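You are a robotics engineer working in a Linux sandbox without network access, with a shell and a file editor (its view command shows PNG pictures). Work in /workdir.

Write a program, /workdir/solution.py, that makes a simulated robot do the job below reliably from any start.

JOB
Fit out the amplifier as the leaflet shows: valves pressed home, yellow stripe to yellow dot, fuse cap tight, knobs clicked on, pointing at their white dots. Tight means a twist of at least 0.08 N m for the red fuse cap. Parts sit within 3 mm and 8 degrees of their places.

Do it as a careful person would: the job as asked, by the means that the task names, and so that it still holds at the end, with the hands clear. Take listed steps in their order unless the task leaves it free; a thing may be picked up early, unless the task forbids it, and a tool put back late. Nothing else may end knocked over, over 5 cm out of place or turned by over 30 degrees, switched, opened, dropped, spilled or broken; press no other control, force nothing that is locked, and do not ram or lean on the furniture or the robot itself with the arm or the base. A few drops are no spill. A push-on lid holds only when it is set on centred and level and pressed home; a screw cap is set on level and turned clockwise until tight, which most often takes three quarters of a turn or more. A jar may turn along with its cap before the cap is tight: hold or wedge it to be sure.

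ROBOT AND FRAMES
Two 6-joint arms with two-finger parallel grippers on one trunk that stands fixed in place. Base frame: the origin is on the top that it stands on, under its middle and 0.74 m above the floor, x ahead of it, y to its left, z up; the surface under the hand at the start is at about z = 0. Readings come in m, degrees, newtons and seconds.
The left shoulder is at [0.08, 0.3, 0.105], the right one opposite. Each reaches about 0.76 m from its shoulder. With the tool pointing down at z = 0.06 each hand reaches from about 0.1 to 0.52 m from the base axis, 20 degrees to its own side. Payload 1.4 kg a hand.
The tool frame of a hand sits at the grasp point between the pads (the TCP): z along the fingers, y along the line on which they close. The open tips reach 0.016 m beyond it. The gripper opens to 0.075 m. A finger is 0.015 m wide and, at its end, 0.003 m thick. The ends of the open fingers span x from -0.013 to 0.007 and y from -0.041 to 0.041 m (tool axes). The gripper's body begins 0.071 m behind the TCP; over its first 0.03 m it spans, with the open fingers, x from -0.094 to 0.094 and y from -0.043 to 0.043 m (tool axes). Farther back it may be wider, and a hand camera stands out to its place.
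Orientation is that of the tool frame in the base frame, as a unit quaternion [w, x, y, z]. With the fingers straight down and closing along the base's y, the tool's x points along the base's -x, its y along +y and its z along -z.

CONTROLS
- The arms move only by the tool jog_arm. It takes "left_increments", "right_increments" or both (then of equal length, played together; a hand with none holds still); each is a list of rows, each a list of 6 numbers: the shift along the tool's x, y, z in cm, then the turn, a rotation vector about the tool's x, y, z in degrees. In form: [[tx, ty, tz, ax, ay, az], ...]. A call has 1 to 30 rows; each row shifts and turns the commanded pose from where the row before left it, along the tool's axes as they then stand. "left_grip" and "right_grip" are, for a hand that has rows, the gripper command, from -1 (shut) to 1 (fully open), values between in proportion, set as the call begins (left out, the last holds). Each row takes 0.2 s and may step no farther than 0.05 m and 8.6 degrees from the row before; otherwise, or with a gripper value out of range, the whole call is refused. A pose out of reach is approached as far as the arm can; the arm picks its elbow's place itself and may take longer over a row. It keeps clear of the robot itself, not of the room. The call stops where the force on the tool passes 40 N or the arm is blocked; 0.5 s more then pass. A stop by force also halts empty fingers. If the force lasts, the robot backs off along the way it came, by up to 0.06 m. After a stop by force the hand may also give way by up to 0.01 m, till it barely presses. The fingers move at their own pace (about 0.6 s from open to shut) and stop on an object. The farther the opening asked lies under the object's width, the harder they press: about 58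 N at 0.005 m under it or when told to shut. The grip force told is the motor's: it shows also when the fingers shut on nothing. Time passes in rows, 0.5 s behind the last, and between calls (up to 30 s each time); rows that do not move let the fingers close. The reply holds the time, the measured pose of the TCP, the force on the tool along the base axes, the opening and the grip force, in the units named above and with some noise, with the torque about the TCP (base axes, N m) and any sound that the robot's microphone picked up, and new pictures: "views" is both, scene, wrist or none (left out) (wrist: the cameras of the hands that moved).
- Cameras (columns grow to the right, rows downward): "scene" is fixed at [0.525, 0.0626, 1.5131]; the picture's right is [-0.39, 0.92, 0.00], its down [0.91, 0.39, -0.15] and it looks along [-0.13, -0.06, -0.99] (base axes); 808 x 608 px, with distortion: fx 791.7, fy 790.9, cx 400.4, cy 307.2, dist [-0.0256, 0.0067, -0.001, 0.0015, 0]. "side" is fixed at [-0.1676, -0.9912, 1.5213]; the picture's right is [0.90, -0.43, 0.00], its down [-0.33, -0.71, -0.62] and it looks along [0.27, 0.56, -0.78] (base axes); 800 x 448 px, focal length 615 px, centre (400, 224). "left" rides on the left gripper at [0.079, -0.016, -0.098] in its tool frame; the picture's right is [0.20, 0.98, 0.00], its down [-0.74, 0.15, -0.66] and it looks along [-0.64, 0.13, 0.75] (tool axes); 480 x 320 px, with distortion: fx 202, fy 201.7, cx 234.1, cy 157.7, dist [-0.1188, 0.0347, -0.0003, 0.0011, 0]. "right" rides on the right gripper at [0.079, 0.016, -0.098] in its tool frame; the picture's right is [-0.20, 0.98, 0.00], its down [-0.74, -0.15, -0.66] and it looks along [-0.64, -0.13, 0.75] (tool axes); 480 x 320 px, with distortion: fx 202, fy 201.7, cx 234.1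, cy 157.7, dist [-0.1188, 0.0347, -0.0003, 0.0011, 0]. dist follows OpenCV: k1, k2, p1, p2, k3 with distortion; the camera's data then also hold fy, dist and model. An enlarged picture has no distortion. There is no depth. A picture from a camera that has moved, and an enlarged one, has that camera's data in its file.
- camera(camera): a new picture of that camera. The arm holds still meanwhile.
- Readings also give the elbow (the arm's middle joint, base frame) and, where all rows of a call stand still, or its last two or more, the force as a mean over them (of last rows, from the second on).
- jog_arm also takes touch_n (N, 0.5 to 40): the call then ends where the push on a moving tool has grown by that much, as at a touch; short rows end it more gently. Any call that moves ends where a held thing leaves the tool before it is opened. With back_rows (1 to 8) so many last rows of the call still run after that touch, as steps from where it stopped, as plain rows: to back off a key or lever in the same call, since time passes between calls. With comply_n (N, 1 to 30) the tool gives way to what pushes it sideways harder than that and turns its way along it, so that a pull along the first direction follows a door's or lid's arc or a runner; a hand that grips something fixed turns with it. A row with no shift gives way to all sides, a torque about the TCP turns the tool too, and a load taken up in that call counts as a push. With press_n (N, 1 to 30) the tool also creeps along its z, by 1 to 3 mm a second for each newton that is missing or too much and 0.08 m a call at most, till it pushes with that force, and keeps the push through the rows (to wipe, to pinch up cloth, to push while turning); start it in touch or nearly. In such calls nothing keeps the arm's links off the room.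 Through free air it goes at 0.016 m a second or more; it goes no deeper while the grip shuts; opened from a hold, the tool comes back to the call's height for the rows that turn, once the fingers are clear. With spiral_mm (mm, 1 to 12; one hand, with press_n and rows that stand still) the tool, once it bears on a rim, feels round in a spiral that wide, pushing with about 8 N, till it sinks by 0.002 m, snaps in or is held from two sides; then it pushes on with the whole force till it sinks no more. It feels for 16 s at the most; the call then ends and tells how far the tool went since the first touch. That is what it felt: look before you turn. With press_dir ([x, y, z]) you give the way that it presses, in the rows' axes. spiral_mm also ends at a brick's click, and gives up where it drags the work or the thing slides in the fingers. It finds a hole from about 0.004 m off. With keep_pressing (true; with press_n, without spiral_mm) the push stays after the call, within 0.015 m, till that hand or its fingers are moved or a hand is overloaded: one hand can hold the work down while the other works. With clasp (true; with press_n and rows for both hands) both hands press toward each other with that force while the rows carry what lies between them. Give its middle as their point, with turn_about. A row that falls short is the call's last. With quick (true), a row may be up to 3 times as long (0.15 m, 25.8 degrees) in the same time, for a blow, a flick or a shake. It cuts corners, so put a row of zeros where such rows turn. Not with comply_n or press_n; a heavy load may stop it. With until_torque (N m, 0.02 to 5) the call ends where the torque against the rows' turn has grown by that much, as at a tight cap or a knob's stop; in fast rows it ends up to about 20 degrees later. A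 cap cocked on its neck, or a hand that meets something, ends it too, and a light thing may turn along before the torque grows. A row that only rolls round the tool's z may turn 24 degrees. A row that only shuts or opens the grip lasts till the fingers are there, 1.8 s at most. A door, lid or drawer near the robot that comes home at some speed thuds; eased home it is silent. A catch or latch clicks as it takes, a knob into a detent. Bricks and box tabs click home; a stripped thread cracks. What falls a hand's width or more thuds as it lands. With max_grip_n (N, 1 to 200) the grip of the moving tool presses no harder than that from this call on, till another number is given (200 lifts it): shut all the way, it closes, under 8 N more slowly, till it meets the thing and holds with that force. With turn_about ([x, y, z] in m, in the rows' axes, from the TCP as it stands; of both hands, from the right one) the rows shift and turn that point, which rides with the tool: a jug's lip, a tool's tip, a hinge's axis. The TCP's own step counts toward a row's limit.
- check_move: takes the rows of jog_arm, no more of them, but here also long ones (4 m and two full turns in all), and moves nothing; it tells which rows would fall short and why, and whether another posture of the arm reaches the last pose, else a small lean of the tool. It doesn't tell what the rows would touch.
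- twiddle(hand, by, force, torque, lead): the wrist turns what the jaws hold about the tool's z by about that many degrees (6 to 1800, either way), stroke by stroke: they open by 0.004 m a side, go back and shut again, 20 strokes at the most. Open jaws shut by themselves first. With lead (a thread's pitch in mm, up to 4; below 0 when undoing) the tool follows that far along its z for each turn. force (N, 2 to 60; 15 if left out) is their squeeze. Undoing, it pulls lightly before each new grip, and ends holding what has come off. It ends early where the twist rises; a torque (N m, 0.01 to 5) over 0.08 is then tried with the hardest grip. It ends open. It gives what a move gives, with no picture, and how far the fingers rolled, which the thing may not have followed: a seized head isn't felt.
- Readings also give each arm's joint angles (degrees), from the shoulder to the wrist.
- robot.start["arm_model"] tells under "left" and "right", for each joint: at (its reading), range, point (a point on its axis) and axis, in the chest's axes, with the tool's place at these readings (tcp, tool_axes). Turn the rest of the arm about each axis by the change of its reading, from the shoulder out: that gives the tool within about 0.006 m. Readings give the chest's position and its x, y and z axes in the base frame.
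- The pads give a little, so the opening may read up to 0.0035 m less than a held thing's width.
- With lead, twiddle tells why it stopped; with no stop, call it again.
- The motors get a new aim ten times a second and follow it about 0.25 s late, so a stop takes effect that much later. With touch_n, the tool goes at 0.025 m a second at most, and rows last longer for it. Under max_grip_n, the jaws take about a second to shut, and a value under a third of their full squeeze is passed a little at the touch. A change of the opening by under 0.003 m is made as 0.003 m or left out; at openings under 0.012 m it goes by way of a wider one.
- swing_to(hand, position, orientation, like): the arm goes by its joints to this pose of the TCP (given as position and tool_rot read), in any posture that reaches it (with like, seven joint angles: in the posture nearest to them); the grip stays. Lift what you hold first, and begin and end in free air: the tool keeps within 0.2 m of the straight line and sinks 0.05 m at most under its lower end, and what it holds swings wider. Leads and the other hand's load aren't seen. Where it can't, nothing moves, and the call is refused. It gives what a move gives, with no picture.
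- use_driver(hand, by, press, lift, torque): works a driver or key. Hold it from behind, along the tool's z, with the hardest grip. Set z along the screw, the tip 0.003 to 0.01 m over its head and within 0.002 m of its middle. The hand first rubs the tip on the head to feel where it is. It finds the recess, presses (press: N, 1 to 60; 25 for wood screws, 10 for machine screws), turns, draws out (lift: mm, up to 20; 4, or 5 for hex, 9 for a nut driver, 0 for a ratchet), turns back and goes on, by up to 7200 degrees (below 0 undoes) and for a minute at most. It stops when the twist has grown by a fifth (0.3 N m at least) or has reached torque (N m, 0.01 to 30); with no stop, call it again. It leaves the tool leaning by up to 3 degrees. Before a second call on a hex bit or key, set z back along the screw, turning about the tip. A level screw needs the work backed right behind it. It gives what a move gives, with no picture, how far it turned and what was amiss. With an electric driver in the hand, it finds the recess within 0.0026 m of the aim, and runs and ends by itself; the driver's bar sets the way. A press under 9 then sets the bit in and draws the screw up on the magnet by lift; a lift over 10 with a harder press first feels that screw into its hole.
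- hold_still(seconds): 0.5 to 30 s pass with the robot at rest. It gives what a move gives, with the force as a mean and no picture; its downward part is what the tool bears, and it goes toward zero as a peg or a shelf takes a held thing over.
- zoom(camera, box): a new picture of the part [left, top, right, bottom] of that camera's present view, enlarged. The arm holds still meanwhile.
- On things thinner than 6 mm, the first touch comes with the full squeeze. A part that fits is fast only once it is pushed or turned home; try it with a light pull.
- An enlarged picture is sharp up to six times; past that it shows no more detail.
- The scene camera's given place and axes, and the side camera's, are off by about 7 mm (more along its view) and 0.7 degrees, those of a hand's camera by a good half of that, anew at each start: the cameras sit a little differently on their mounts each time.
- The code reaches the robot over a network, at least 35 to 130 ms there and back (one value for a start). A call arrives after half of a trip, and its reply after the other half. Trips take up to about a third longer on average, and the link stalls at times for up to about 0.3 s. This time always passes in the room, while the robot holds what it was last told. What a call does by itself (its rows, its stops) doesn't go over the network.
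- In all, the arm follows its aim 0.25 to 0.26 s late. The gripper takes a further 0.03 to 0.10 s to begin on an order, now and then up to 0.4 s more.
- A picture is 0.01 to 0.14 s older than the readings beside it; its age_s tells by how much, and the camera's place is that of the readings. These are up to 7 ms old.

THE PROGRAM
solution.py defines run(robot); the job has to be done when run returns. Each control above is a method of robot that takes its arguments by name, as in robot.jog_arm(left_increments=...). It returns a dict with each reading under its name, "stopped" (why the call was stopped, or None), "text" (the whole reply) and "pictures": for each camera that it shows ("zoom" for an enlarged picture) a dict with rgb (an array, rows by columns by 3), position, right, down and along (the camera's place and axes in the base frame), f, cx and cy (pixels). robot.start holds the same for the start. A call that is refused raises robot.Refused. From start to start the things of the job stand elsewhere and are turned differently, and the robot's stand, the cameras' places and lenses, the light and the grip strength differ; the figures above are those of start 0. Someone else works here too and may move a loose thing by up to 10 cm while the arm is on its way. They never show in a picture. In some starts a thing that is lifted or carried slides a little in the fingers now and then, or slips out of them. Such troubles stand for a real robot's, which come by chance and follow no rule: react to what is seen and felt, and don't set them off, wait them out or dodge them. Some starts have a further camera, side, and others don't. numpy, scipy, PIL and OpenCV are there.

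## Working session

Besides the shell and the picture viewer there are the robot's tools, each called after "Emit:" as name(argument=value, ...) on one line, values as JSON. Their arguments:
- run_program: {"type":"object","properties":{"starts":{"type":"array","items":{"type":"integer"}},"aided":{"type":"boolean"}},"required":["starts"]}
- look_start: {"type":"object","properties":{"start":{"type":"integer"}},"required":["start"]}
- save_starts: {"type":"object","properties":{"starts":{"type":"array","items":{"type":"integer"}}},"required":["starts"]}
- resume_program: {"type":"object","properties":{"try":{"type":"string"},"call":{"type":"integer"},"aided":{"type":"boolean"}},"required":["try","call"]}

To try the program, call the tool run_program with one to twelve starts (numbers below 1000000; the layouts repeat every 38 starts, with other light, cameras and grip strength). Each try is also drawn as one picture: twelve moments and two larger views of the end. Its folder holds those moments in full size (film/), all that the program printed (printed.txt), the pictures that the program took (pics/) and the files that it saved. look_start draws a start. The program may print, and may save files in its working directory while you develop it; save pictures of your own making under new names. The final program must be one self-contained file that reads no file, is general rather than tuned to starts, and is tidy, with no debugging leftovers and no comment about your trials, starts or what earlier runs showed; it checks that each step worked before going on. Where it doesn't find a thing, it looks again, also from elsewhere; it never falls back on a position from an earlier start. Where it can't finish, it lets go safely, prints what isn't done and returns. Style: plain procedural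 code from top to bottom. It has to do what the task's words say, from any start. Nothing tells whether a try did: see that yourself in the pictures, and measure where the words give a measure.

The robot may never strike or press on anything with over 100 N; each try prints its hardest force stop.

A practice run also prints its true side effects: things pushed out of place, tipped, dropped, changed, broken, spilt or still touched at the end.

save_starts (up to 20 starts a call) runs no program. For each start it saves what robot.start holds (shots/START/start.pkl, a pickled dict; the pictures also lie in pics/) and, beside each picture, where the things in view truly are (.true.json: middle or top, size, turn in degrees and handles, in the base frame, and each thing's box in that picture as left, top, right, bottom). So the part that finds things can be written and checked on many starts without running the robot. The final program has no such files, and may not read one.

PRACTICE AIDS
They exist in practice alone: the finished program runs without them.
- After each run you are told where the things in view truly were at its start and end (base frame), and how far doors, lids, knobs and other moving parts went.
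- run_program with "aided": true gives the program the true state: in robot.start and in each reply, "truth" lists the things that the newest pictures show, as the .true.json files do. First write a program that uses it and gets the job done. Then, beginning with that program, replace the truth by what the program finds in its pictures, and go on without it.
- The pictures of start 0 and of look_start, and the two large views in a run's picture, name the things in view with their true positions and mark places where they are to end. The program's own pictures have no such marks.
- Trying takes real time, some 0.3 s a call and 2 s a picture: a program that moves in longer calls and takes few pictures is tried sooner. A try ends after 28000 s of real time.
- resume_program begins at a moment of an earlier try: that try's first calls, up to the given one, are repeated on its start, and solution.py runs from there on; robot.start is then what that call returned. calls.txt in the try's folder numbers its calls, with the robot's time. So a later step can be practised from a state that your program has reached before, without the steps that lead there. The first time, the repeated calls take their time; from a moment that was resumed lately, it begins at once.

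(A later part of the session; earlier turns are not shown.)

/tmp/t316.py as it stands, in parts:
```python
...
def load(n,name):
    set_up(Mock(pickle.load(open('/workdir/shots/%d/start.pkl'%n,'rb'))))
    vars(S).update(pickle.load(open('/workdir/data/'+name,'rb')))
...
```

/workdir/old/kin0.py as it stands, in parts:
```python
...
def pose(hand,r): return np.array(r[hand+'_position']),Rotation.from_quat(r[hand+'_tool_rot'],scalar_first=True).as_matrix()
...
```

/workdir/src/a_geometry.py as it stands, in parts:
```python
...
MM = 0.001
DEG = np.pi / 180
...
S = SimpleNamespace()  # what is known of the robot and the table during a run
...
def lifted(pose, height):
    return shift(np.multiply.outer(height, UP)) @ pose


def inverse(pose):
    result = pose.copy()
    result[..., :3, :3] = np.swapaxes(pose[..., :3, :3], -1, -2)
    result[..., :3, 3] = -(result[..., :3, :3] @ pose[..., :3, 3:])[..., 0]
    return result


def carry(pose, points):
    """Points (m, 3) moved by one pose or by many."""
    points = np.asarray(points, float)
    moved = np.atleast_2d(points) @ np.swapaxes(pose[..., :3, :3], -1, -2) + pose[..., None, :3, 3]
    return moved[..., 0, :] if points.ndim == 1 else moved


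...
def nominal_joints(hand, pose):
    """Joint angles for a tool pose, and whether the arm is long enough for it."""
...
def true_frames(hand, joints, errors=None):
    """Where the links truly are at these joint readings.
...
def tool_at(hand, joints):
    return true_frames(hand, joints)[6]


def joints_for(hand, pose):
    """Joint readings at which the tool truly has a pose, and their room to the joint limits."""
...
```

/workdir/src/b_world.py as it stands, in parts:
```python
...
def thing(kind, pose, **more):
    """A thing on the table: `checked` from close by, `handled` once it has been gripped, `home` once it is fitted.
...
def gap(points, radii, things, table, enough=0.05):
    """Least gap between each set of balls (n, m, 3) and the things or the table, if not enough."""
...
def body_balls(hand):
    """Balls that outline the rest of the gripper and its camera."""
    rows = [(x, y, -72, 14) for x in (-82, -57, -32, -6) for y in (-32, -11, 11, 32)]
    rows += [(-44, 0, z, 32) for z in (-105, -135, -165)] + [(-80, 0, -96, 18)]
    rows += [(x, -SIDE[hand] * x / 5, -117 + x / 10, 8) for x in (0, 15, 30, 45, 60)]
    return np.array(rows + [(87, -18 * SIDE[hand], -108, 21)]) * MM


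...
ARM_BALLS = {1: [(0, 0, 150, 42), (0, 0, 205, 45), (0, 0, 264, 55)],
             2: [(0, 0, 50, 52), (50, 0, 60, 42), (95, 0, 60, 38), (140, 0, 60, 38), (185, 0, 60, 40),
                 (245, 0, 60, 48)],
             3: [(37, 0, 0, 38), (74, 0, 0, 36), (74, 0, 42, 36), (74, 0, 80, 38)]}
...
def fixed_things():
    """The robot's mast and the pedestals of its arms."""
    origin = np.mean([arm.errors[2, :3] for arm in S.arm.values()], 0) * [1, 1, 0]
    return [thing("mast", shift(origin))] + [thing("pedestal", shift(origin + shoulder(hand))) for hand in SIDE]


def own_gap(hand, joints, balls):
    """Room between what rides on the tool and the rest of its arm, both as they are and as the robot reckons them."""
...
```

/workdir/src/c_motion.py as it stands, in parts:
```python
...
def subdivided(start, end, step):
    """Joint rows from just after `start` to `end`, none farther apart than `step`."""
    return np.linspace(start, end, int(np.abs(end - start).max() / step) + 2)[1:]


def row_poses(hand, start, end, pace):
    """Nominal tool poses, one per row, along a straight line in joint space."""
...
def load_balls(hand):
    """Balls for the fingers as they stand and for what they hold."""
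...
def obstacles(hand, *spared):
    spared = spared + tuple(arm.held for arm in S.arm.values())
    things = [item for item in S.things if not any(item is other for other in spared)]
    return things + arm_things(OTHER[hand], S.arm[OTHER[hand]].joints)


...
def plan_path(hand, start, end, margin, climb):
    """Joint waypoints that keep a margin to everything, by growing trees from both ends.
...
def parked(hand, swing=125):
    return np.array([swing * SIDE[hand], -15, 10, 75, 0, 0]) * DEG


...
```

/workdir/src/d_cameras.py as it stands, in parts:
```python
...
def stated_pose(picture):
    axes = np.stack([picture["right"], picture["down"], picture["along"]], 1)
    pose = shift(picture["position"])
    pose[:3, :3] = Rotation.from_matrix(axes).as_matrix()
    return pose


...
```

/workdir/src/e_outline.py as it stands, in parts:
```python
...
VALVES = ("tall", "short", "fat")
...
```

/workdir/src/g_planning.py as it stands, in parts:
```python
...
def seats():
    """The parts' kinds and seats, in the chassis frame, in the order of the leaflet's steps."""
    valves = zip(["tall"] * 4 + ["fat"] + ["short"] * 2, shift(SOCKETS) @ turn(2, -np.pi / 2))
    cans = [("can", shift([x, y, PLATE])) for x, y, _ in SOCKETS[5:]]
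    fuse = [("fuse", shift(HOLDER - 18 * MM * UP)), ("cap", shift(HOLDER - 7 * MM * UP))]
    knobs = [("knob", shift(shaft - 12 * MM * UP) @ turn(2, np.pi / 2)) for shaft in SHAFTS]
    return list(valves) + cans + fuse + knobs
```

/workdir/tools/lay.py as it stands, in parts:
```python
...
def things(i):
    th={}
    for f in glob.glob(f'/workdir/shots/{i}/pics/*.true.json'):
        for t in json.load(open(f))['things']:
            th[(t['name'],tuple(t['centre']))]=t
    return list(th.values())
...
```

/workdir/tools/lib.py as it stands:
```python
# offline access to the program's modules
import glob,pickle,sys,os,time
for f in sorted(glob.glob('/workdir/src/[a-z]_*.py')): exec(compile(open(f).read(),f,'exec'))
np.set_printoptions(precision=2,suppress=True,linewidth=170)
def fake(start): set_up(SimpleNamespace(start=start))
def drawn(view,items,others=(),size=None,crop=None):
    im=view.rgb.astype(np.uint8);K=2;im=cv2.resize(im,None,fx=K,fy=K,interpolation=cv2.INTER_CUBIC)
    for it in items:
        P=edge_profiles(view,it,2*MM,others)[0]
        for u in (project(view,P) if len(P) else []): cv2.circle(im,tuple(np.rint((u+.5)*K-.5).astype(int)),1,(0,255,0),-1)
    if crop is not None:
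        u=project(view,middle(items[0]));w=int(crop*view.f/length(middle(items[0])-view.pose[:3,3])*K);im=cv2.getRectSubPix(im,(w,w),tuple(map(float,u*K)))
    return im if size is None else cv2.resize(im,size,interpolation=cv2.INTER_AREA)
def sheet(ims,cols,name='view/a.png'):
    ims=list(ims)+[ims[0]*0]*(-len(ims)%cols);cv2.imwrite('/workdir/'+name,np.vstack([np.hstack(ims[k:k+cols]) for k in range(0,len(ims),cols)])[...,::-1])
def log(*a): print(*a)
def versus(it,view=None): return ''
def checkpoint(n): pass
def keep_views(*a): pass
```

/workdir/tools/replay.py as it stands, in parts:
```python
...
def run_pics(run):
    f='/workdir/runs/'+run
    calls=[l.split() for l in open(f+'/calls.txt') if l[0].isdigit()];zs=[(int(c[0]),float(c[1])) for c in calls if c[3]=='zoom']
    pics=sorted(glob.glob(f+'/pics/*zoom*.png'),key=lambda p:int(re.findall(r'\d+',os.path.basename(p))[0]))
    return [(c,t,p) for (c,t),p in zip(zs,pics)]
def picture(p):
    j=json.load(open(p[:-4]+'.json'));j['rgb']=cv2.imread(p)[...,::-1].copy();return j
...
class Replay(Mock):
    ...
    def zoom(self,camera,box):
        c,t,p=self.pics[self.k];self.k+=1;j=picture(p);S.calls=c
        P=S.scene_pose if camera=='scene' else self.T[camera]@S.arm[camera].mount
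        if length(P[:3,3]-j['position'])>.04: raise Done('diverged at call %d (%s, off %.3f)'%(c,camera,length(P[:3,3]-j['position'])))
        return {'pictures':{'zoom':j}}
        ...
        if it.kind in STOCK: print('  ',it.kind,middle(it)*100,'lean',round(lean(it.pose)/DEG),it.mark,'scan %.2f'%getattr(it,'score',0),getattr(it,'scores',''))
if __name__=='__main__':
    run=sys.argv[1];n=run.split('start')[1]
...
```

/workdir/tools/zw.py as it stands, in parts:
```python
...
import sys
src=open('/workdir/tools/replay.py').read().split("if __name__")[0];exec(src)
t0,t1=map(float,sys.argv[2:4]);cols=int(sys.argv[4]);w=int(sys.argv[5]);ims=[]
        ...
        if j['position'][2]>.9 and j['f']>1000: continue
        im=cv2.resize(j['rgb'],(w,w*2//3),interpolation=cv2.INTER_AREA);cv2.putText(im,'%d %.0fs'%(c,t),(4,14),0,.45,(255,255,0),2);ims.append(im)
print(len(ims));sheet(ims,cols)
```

```bash
cd /workdir; export OMP_NUM_THREADS=1 OPENBLAS_NUM_THREADS=1; cat > /tmp/s328.py <<'E'
import sys
src=open('/workdir/tools/replay.py').read().split("if __name__")[0];exec(src)
ims=[]
pts=np.array([[440,194,150],[384,178,150],[328,161,150],[273,146,150],[207,128,150]])*MM
for c,t,p in run_pics('056_start328'):
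    j=picture(p)
    if j['position'][2]>.9 and 1400<t<1560:
        P=np.eye(4);P[:3,0],P[:3,1],P[:3,2],P[:3,3]=j['right'],j['down'],j['along'],j['position']
        # rectify onto z=0.14
        xs,ys=np.meshgrid(np.linspace(.15,.5,700),np.linspace(.3,.08,440))
        L=carry(inverse(P),np.stack([xs,ys,xs*0+.14],-1).reshape(-1,3))
        u=(L[:,:2]/L[:,2:]*j['f']+[j['cx'],j['cy']]).reshape(440,700,2).astype(np.float32)
        im=cv2.remap(j['rgb'],u,None,cv2.INTER_CUBIC);print(c,t,j['f'],(im.sum(-1)>0).mean())
        if (im.sum(-1)>0).mean()>.6:
            cv2.putText(im,'%d %.0fs'%(c,t),(4,18),0,.6,(255,255,0),2);ims.append(cv2.resize(im,(520,327),interpolation=cv2.INTER_AREA))
sheet(ims,3)
E
python3 /tmp/s328.py; awk '$2>1600 && $2<1640' runs/056_start328/calls.txt | tr '\n' ';'
```

```text
846 1425.2 550.0 0.9999220779220779
847 1425.4 1942.9 0.0
848 1425.6 2249.1 0.3776396103896104
849 1425.8 1939.3 0.0009090909090909091
895 1501.0 550.0 0.9999253246753247
896 1501.2 1942.9 0.0
897 1501.4 2249.1 0.3776038961038961
898 1501.7 1939.3 0.0009090909090909091
916 1542.5 550.0 0.9999188311688312
917 1542.7 1942.9 0.0
918 1542.9 2249.1 0.3776201298701299
919 1543.2 1939.3 0.0009090909090909091
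941 1601.6 s jog_arm;942 1604.6 s jog_arm;943 1605.4 s jog_arm;944 1605.5 s zoom;945 1606.5 s jog_arm;946 1607.7 s jog_arm;947 1608.5 s jog_arm;948 1609.4 s jog_arm;949 1610.4 s jog_arm;950 1611.2 s jog_arm;951 1612.0 s jog_arm;952 1614.2 s jog_arm;953 1615.2 s jog_arm;954 1616.4 s jog_arm;955 1616.5 s zoom;956 1623.3 s jog_arm;957 1624.1 s swing_to;958 1624.2 s zoom;959 1625.0 s jog_arm;960 1625.9 s jog_arm;961 1626.7 s jog_arm;962 1629.6 s jog_arm;963 1631.8 s jog_arm;964 1632.8 s jog_arm;965 1633.8 s jog_arm;966 1635.7 s jog_arm;967 1635.8 s zoom;
```

View /workdir/view/a.png

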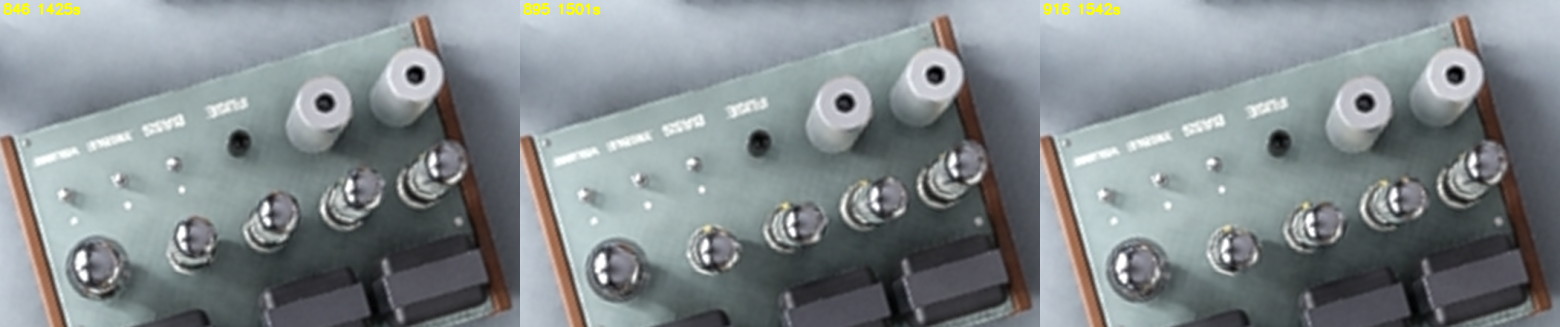

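Emit:
save_starts(starts=[328])

```text
shots/328: start.pkl, pics/000_scene.true.json, pics/000_right.true.json, pics/000_left.true.json, pics/000_side.true.json
```

```bash
cd /workdir; export OMP_NUM_THREADS=1 OPENBLAS_NUM_THREADS=1; time timeout 170 python3 tools/replay.py 056_start328 2>&1 | tail -30 | cut -c1-200; sed -n 1,58p src/b_world.py
```

```text
[87] inspect tall 2 [np.float64(0.59)] 0.59 unseen (np.float64(0.63), np.float64(0.22), 96)  
[93] inspect tall 2 [np.float64(0.65)] 0.65 exact (np.float64(0.02), np.float64(0.22), 13)  
[99] inspect tall 2 [np.float64(0.65), np.float64(0.36), np.float64(0.36)] 0.65 exact (np.float64(1.0), np.float64(0.77), -2)  
[102] inspect tall 1 [np.float64(0.64), np.float64(0.35), np.float64(0.35)] 0.64 exact (np.float64(1.0), np.float64(0.77), 89)  
[104] inspect short 1 [np.float64(0.32), np.float64(0.67), np.float64(0.31)] 0.67 exact (np.float64(1.0), np.float64(0.78), 90)  
[108] inspect fat 2 [np.float64(0.58)] 0.59 unseen (np.float64(0.0), np.float64(-0.97), 0)  
[114] inspect short 2 [np.float64(0.62)] 0.62 unseen (np.float64(0.1), np.float64(0.04), 90)  
[116] inspect cap 1 [np.float64(0.73)] 0.73 unseen 0  
[118] inspect knob 1 [np.float64(0.67)] 0.67 exact (np.float32(1.19), np.float64(0.51), -48)  
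[120] inspect knob 1 [np.float64(0.65)] 0.65 exact (np.float32(1.1), np.float64(0.47), 40)  
[122] inspect can 1 [np.float64(0.6)] 0.6 unseen 0  
[125] inspect can 1 [np.float64(0.64)] 0.64 unseen 0  
[127] inspect knob 1 [np.float64(0.69)] 0.69 exact (np.float32(1.22), np.float64(0.55), -146)  
[130] inspect fuse 1 [np.float64(0.54)] 0.6 unseen 0  
   small block [ 48.7  -16.03   0.9 ] lean 0 unseen scan 0.69 
   large block [34.98 40.51  0.9 ] lean 0 unseen scan 0.57 
   tall [35.2  37.29  6.35] lean 0 exact scan 0.68 [np.float64(0.6398947487451), np.float64(0.34656707907483914), np.float64(0.35475587322971813)]
   tall [27.92 43.69  6.35] lean 0 exact scan 0.66 [np.float64(0.6457003585902567), np.float64(0.35996819850928063), np.float64(0.3632658808822539)]
   short [28.18 37.15  4.7 ] lean 0 exact scan 0.64 [np.float64(0.3171549851647587), np.float64(0.6742202743625678), np.float64(0.31333557319957067)]
   knob [ 19.31 -14.55   0.9 ] lean 0 exact scan 0.74 [np.float64(0.6865944153123661)]
   can [ 39.44 -12.96   3.95] lean 0 unseen scan 0.56 [np.float64(0.6439845401386598)]
   knob [23.52 -7.07  0.9 ] lean 0 exact scan 0.68 [np.float64(0.6709639518374959)]
   can [ 11.99 -12.55   3.95] lean 0 unseen scan 0.52 [np.float64(0.5980178230961408)]
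   fuse [ 49.53 -19.55   2.  ] lean 0 unseen scan 0.63 [np.float64(0.5435931186589995)]
   knob [30.69 -9.36  0.9 ] lean 0 exact scan 0.63 [np.float64(0.6541506438067713)]
   fat [58.09 28.94  2.13] lean 98 unseen scan 0.61 [np.float64(0.5785487806430123)]
   cap [36.17 -4.84  1.3 ] lean 0 unseen scan 0.61 [np.float64(0.7309950917934774)]
   tall [33.87 52.88  1.51] lean 92 unseen scan 0.59 [np.float64(0.5885197511576589)]
   tall [51.6  53.38  1.39] lean 90 exact scan 0.57 [np.float64(0.6549371975387734)]
   short [49.02 -5.69  1.58] lean 96 unseen scan 0.55 [np.float64(0.6227769420495504)]


# ---------------------------------------------------------------- shapes

# The chassis frame has x along the long side and y toward the transformers.
PLATE, SOCKET_TOP, HOLDER_TOP, SHAFT_TOP = 52 * MM, 66 * MM, 74 * MM, 68 * MM
SOCKETS = np.array([[x, y, SOCKET_TOP / MM] for x, y in
                    ((-124, 6), (-66, 6), (-8, 6), (50, 6), (118, 6), (-124, -58), (-60, -58))]) * MM
HOLDER = np.array([-4 * MM, -58 * MM, HOLDER_TOP])
SHAFTS = np.array([[x, -58, SHAFT_TOP / MM] for x in (44, 85, 126)]) * MM
YELLOW_DOTS = SOCKETS - [0, 13.5 * MM, 0]
WHITE_DOTS = np.array([[x, -39 * MM, PLATE] for x in SHAFTS[:, 0]])
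LEAD, THREAD = 1.5 * MM, 4.5 * MM  # how far the fuse cap goes down in one turn, and in all
KEY_PLAY = 13 * DEG  # how far a valve can turn either way in its socket
BLOCK_TOP = 18 * MM
HOLES = {"large block": lattice((-33, 33), (-70, 0, 70), [18]) * MM, "small block": np.array([[-27, 0, 18]]) * MM}
FUSE_HOLE = np.array([33, 0, 18]) * MM
CELL, CLUTTER_TOP = 2 * MM, 26 * MM


def box(x, y, z, rounding=0.0):
    """A solid from its spans in mm; `rounding` rounds its upright edges."""
    spans = np.array([x, y, z]) * MM
    return spans.mean(1), (spans[:, 1] - spans[:, 0]) / 2, rounding * MM


def rod(radius, bottom, top, x=0.0, y=0.0):
    return box((x - radius, x + radius), (y - radius, y + radius), (bottom, top), radius)


SOLIDS = {
    "tall": [rod(16, 0, 22), rod(14.5, 22, 91), rod(10, -13, 0)],
    "short": [rod(16, 0, 22), rod(14, 22, 58), rod(10, -13, 0)],
    "fat": [rod(16, 0, 102), rod(19.5, 32, 80), rod(22, 44, 70), rod(10, -13, 0)],
    "can": [rod(19.5, 0, 79)],
    "fuse": [rod(3, 0, 32)],
    "cap": [rod(13, 0, 26)],
    "knob": [rod(12, 0, 18)],
    "large block": [box((-60, 60), (-100, 100), (0, 18))],
    "small block": [box((-56, 56), (-28, 28), (0, 18))],
    "chassis": ([box((-164, 164), (-112, 112), (0, PLATE / MM + 2)), rod(8, 0, HOLDER_TOP / MM, *HOLDER[:2] / MM)]
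                + [box(x, (50, 105), (0, 104), 5) for x in ((-144, -72), (-56, 16), (54, 143))]
                + [rod(17, 0, z, x, y) for x, y, z in SOCKETS / MM]
                + [rod(3, 0, z, x, y) for x, y, z in SHAFTS / MM]),
    "leaflet": [box((-220, 220), (-10, 305), (-120, 8))],
    "clutter": [box((0, 760), (0, 1600), (0, CLUTTER_TOP / MM))],
    "mast": [rod(58, 0, 80), rod(42, 0, 900)],
    "pedestal": [rod(36, -105, 35), box((-37, 37), (-100, 100), (-105, -101))],
    "base": [box((-36, 36), (-100, 100), (-105, -38), 30)],  # the robot keeps its hand clear of this
    "upper arm": [box((-32, 32), (-42, 42), (-32, 300), 15)],
    "forearm": [box((-35, 40), (-40, 40), (-35, 90), 10), box((0, 215), (-34, 34), (25, 92), 10)],
    "hand": [box((-150, 110), (-70, 70), (-280, 20), 30)],
}
CORNERS = {kind: np.concatenate([centre + half * lattice((-1, 1), (-1, 1), (-1, 1)) for centre, half, _ in solids])
           for kind, solids in SOLIDS.items()}


def thing(kind, pose, **more):
real	0m47.492s
user	0m44.121s
sys	0m0.593s
```

```bash
cd /workdir; export OMP_NUM_THREADS=1 OPENBLAS_NUM_THREADS=1; cat > /tmp/p328.py <<'E'
import sys
src=open('/workdir/tools/replay.py').read().split("if __name__")[0];exec(src)
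fake(pickle.load(open('/workdir/shots/328/start.pkl','rb')))
vars(S).update(pickle.load(open('/workdir/data/rp_056_start328.pkl','rb')))
fuse=[t for t in S.things if t.kind=='fuse'][0]
S.things=[t for t in S.things if t.kind not in VALVES+('can',)]
for k,s in seats()[:9]:
    it=thing(k,S.chassis.pose@s);it.home=True;S.things.append(it)
h='left';arm=S.arm[h];S.arm['right'].joints=parked('right')
p=[p for c,t,p in run_pics('056_start328') if c==884][0]
q=nominal_joints(h,stated_pose(picture(p))@inverse(arm.mount))[0]
seat=S.chassis.pose@seats()[9][1]
T=tool_at(h,q);print('tool',T[:3,3]*1000,'seat',seat[:3,3]*1000, 'z axis',T[:3,2])
arm.held=fuse;arm.opening=arm.asked=.005
arm.hold=inverse(T)@lifted(seat,.020);print('hold',arm.hold[:3,3]*1000)
def table(q):
    fr=true_frames(h,q[None]);out={}
    for name,k,B in [('load',6,load_balls(h)),('body',6,body_balls(h)[:-1]),('cam',6,body_balls(h)[-1:])]+[('link%d'%k,k,np.array(r)*MM) for k,r in ARM_BALLS.items()]:
        P=carry(fr[k],B[:,:3])
        g=[(gap(P,B[:,3],[t],-1.)[0]*1000,t.kind,np.round(t.pose[:2,3]*1000)) for t in obstacles(h)+fixed_things()]
        g.sort(key=lambda x:x[0]);out[name]=[(round(a,1),b,tuple(map(int,c))) for a,b,c in g[:2] if a<40]
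    return out,own_gap(h,q[None],load_balls(h))
if __name__=='__main__':
  for dz in (.005,0,-.005,-.02,-.023):
    qq=joints_for(h,lifted(T,dz))[0];print(dz,table(qq))
  valves=[t for t in S.things if t.kind in VALVES]
  for dz in (0.005,0,-.01,-.02):
   for k in range(4):
    q0=joints_for(h,lifted(T,dz))[0]
    for margin,climb in ((0.03, 0.2), (0.02, 0.05), (0.01, 0.0)):
        path=plan_path(h,q0,parked(h),margin,climb)
        if path:break
    rows=np.vstack([subdivided(a,b,.5*DEG) for a,b in zip([q0]+path,path)])
    fr=true_frames(h,rows);B=np.vstack([load_balls(h),body_balls(h)])
    g=gap(carry(fr[6],B[:,:3]),B[:,3],valves,-1.)
    n=sum(len(row_poses(h,a,b,1))+1 for a,b in zip([q0]+path,path))
    print(dz,margin,len(path),'rows',n,'min valve gap %.1f'%(g.min()*1000),'at',g.argmin(),len(g),np.round(path[0]/DEG))
E
time python3 /tmp/p328.py 2>&1 | sed 's/np.float64//g'
```

```text
tool [316.97 208.36 108.51] seat [316.58 215.75  56.  ] z axis [ 0.78  0.24 -0.58]
hold [26.03 -4.9  20.25]
0.005 ({'load': [((7.0), 'chassis', (329, 159)), ((8.1), 'tall', (338, 155))], 'body': [((-4.1), 'tall', (282, 139)), ((25.5), 'tall', (338, 155))], 'cam': [((19.1), 'chassis', (329, 159)), ((36.1), 'fat', (217, 121))], 'link1': [], 'link2': [], 'link3': []}, array([0.06]))
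0 ({'load': [((2.0), 'chassis', (329, 159)), ((6.9), 'tall', (338, 155))], 'body': [((-9.1), 'tall', (282, 139)), ((22.1), 'tall', (338, 155))], 'cam': [((14.4), 'chassis', (329, 159)), ((36.7), 'fat', (217, 121))], 'link1': [], 'link2': [], 'link3': [((35.7), 'fat', (217, 121))]}, array([0.05]))
-0.005 ({'load': [((-3.0), 'chassis', (329, 159)), ((5.3), 'tall', (338, 155))], 'body': [((-14.1), 'tall', (282, 139)), ((19.2), 'tall', (338, 155))], 'cam': [((9.8), 'chassis', (329, 159)), ((37.7), 'fat', (217, 121))], 'link1': [], 'link2': [], 'link3': [((30.9), 'fat', (217, 121))]}, array([0.05]))
-0.02 ({'load': [((-11.0), 'chassis', (329, 159)), ((-4.2), 'tall', (338, 155))], 'body': [((-15.2), 'tall', (282, 139)), ((12.6), 'tall', (338, 155))], 'cam': [((-2.6), 'chassis', (329, 159))], 'link1': [], 'link2': [], 'link3': [((16.8), 'fat', (217, 121))]}, array([0.05]))
-0.023 ({'load': [((-11.0), 'chassis', (329, 159)), ((-4.2), 'tall', (338, 155))], 'body': [((-15.2), 'tall', (282, 139)), ((10.3), 'tall', (338, 155))], 'cam': [((-4.5), 'chassis', (329, 159))], 'link1': [], 'link2': [], 'link3': [((14.0), 'fat', (217, 121))]}, array([0.05]))
0.005 0.03 2 rows 22 min valve gap -1.9 at 0 335 [-31. -26.  39.  35.  44. -12.]
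0.005 0.03 2 rows 23 min valve gap -2.1 at 0 335 [-26. -30.  38.  40.  43. -11.]
0.005 0.03 2 rows 22 min valve gap -1.9 at 0 335 [-31. -25.  38.  37.  42. -16.]
0.005 0.03 2 rows 24 min valve gap -3.7 at 1 341 [-38. -32.  42.  29.  44. -18.]
0 0.03 2 rows 22 min valve gap -6.7 at 0 348 [-36. -39.  44.  42.  38. -17.]
0 0.03 2 rows 23 min valve gap -6.0 at 0 336 [-33. -27.  40.  35.  48. -18.]
0 0.03 2 rows 23 min valve gap -7.0 at 0 337 [-32. -30.  42.  36.  40.  -9.]
0 0.03 2 rows 26 min valve gap -7.3 at 0 380 [ -6. -15.  -9.  80.  31.   7.]
-0.01 0.03 2 rows 24 min valve gap -13.7 at 0 335 [-16. -42.  38.  30.  43. -21.]
-0.01 0.03 3 rows 26 min valve gap -15.1 at 0 336 [-32. -27.  42.  24.  37. -23.]
-0.01 0.03 3 rows 24 min valve gap -13.8 at 0 335 [-28. -31.  43.  29.  43. -22.]
-0.01 0.03 3 rows 24 min valve gap -15.3 at 0 345 [-36. -25.  41.  28.  40. -18.]
-0.02 0.03 2 rows 22 min valve gap -14.0 at 0 335 [-23. -27.  37.  37.  36. -12.]
-0.02 0.03 2 rows 22 min valve gap -13.6 at 0 335 [-27. -31.  40.  38.  44. -23.]
-0.02 0.03 3 rows 26 min valve gap -15.6 at 1 342 [-30. -26.  40.  24.  27. -13.]
-0.02 0.03 2 rows 22 min valve gap -13.5 at 0 335 [-26. -29.  41.  40.  44. -18.]
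real	0m10.616s
user	0m9.786s
sys	0m0.213s
```

```bash
cd /workdir; nproc; grep -n "def survey" -A42 src/h_survey.py; grep -n "park(" src/*.py | cut -c1-140; cat tools/dry.py
```

```text
2
159:def survey(kinds):
160-    """Take stock; while things of these kinds are missing, look again from elsewhere."""
161-    view = overview()
162-    if any(map(missing, kinds)):
163-        overview(50)
164-    spots = lattice(np.arange(0.08, 0.66, 0.18), np.arange(-0.6, 0.65, 0.2), [0.02])
165-    things = solid_things() + fixed_things()
166-    hidden = np.array([1 - in_sight(view, spot + rings(60, [0]), things).mean() for spot in spots])
167-    for spot in [S.last_seen * [1, 1, 0.5], *spots[np.argsort(length(spots - S.last_seen) - 0.4 * hidden)]]:
168-        hand, choices = lookouts(spot, (0.3, 0.4), 45 * DEG) if any(map(missing, kinds)) else (None, None)
169-        if hand:
170-            travel(hand, choices[length(choices - S.arm[hand].aim).argmin()])
171-            scan([look(hand)])
172-            inspect_new()
173-    if any(map(missing, kinds)):
174-        S.ghosts, S.strayed = [], S.strayed | set(filter(missing, kinds))
175-    map_clutter(view)
src/c_motion.py:176:def park(hand, swing=125):
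src/h_survey.py:40:                park(OTHER[hand])
src/h_survey.py:141:        park(hand, swing)
src/i_handling.py:72:    park(OTHER[hand])
src/y_setup.py:50:            park(hand, swing - 30)
src/z_run.py:130:            return park(hand)
# dry run of work() on the kinematic mock with vision stubbed:  dry.py start
import sys
exec(open('/workdir/tools/lib.py').read());exec(open('/workdir/tools/mock.py').read());exec(open('/workdir/tools/surv.py').read())
i=int(sys.argv[1]);d=glob.glob(f'/workdir/runs/024_start{i}/ck_cal.pkl')[0];vars(S).update(pickle.load(open(d,'rb')))
S.things=pickle.load(open(f'/workdir/data/things{i}.pkl','rb'));S.chassis=S.things[0];S.clicked=False;S.shunned=[];S.ghosts=[];S.calls=0;S.truth=None
S.tight=False;S.strayed=set();S.last_seen=np.zeros(3)
for it in S.things:it.home=it.checked=it.handled=False;it.drags=it.rests=0;it.mark="unseen";it.true=np.random.uniform(0,7)
os.makedirs('/tmp/dry',exist_ok=True);os.chdir('/tmp/dry');exec(open('/workdir/dev/harness.py').read());checkpoint=lambda n:0
for a in S.arm.values():a.aim=a.joints;a.refuge=None
m=Mock(S.reply);S.robot=Counted(m);t0=time.time()
fit_outline=lambda it,*a:(it.pose,.9+.01*(it.kind==getattr(it,'stands_for',it).kind));colour_match=lambda *a:1.
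def measure_spin(it,v):
    sq=1 if it.kind=='knob' else (it.pose@turn(2,it.true))[:3,0]@unit(v.pose[:3,3]-carry(it.pose@turn(2,it.true),[.016,0,.011]));it.profile=round(sq,2)
    if sq>.28 or (sq>0 and (it.mark=='unseen' or (os.environ.get('NEW') and it.mark=='rough' and abs(wrap(it.true))>.35))):it.pose=it.pose@turn(2,it.true);it.true=0;it.mark='exact' if sq>.28 else 'rough'
    return sq>.0
inspect0=inspect
def inspect(it,*a):
    b=it.pose@turn(2,it.true);inspect0(it,*a);it.true=heading(inverse(it.pose)@b)
shut0=shut;refute=lambda it:0
def shut(hand,kind,width):  # kind = item
    try:shut0(hand,kind,width)
    except Setback:S.shunned.pop()
    m.w[hand]=S.arm[hand].opening=width
tap0=tap
def tap(hand,pose,depth,force,first=()):
    tap0(hand,pose,depth,force,first)
    if sys._getframe(1).f_code.co_name=='feel_height':send(hand,[aim_for(hand,lifted(pose,-.001))])
twist0=twist;tw=[0]
def twist(hand,poses):
    tw[0]+=10*len(poses);return twist0(hand,poses)+[0,.3*(tw[0]>1080)]
guarded(work);print('robot time',round(m.t),'calls',m.n,'cpu',round(time.time()-t0))
```

```bash
cd /workdir; cmp solution.py runs/056_start331/solution.py && echo "identical to the file that was run"; python3 -m py_compile solution.py && echo compiles; grep -n -i -E "# dev|truth|open\(|pickle|checkpoint|log\(" solution.py | head; grep -c "" solution.py
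```

```text
identical to the file that was run
compiles
721:    white = np.log(sample(view, points).min(2) + 10)
807:    white = cv2.GaussianBlur(np.log(view.rgb.min(2) + np.float32(10)), (0, 0), 1.5)
1030:    colours = np.log(sample(view, grid).mean(1) + 25)
1132:    logs = np.log(cv2.GaussianBlur(np.float32(view.rgb), (0, 0), 0.6) + 12)
1244:    slope = np.stack(np.gradient(ndimage.gaussian_filter(np.log(sample(view, places).mean(-1) + 25), 0.8)), -1)
1473:    yellow, behind = np.clip([np.log(green / beside) / 0.5, (red / blue - 1.1) / 0.2,
1490:    light = np.log(np.nan_to_num(sample(view, points)).mean(-1) + 15).reshape(len(spins), -1, 8)
2367:                merit = np.log(count - 1.5) - 0.3 * along[:count].max() - 2 * grips[0, tilt, 2, 2]
2596
```

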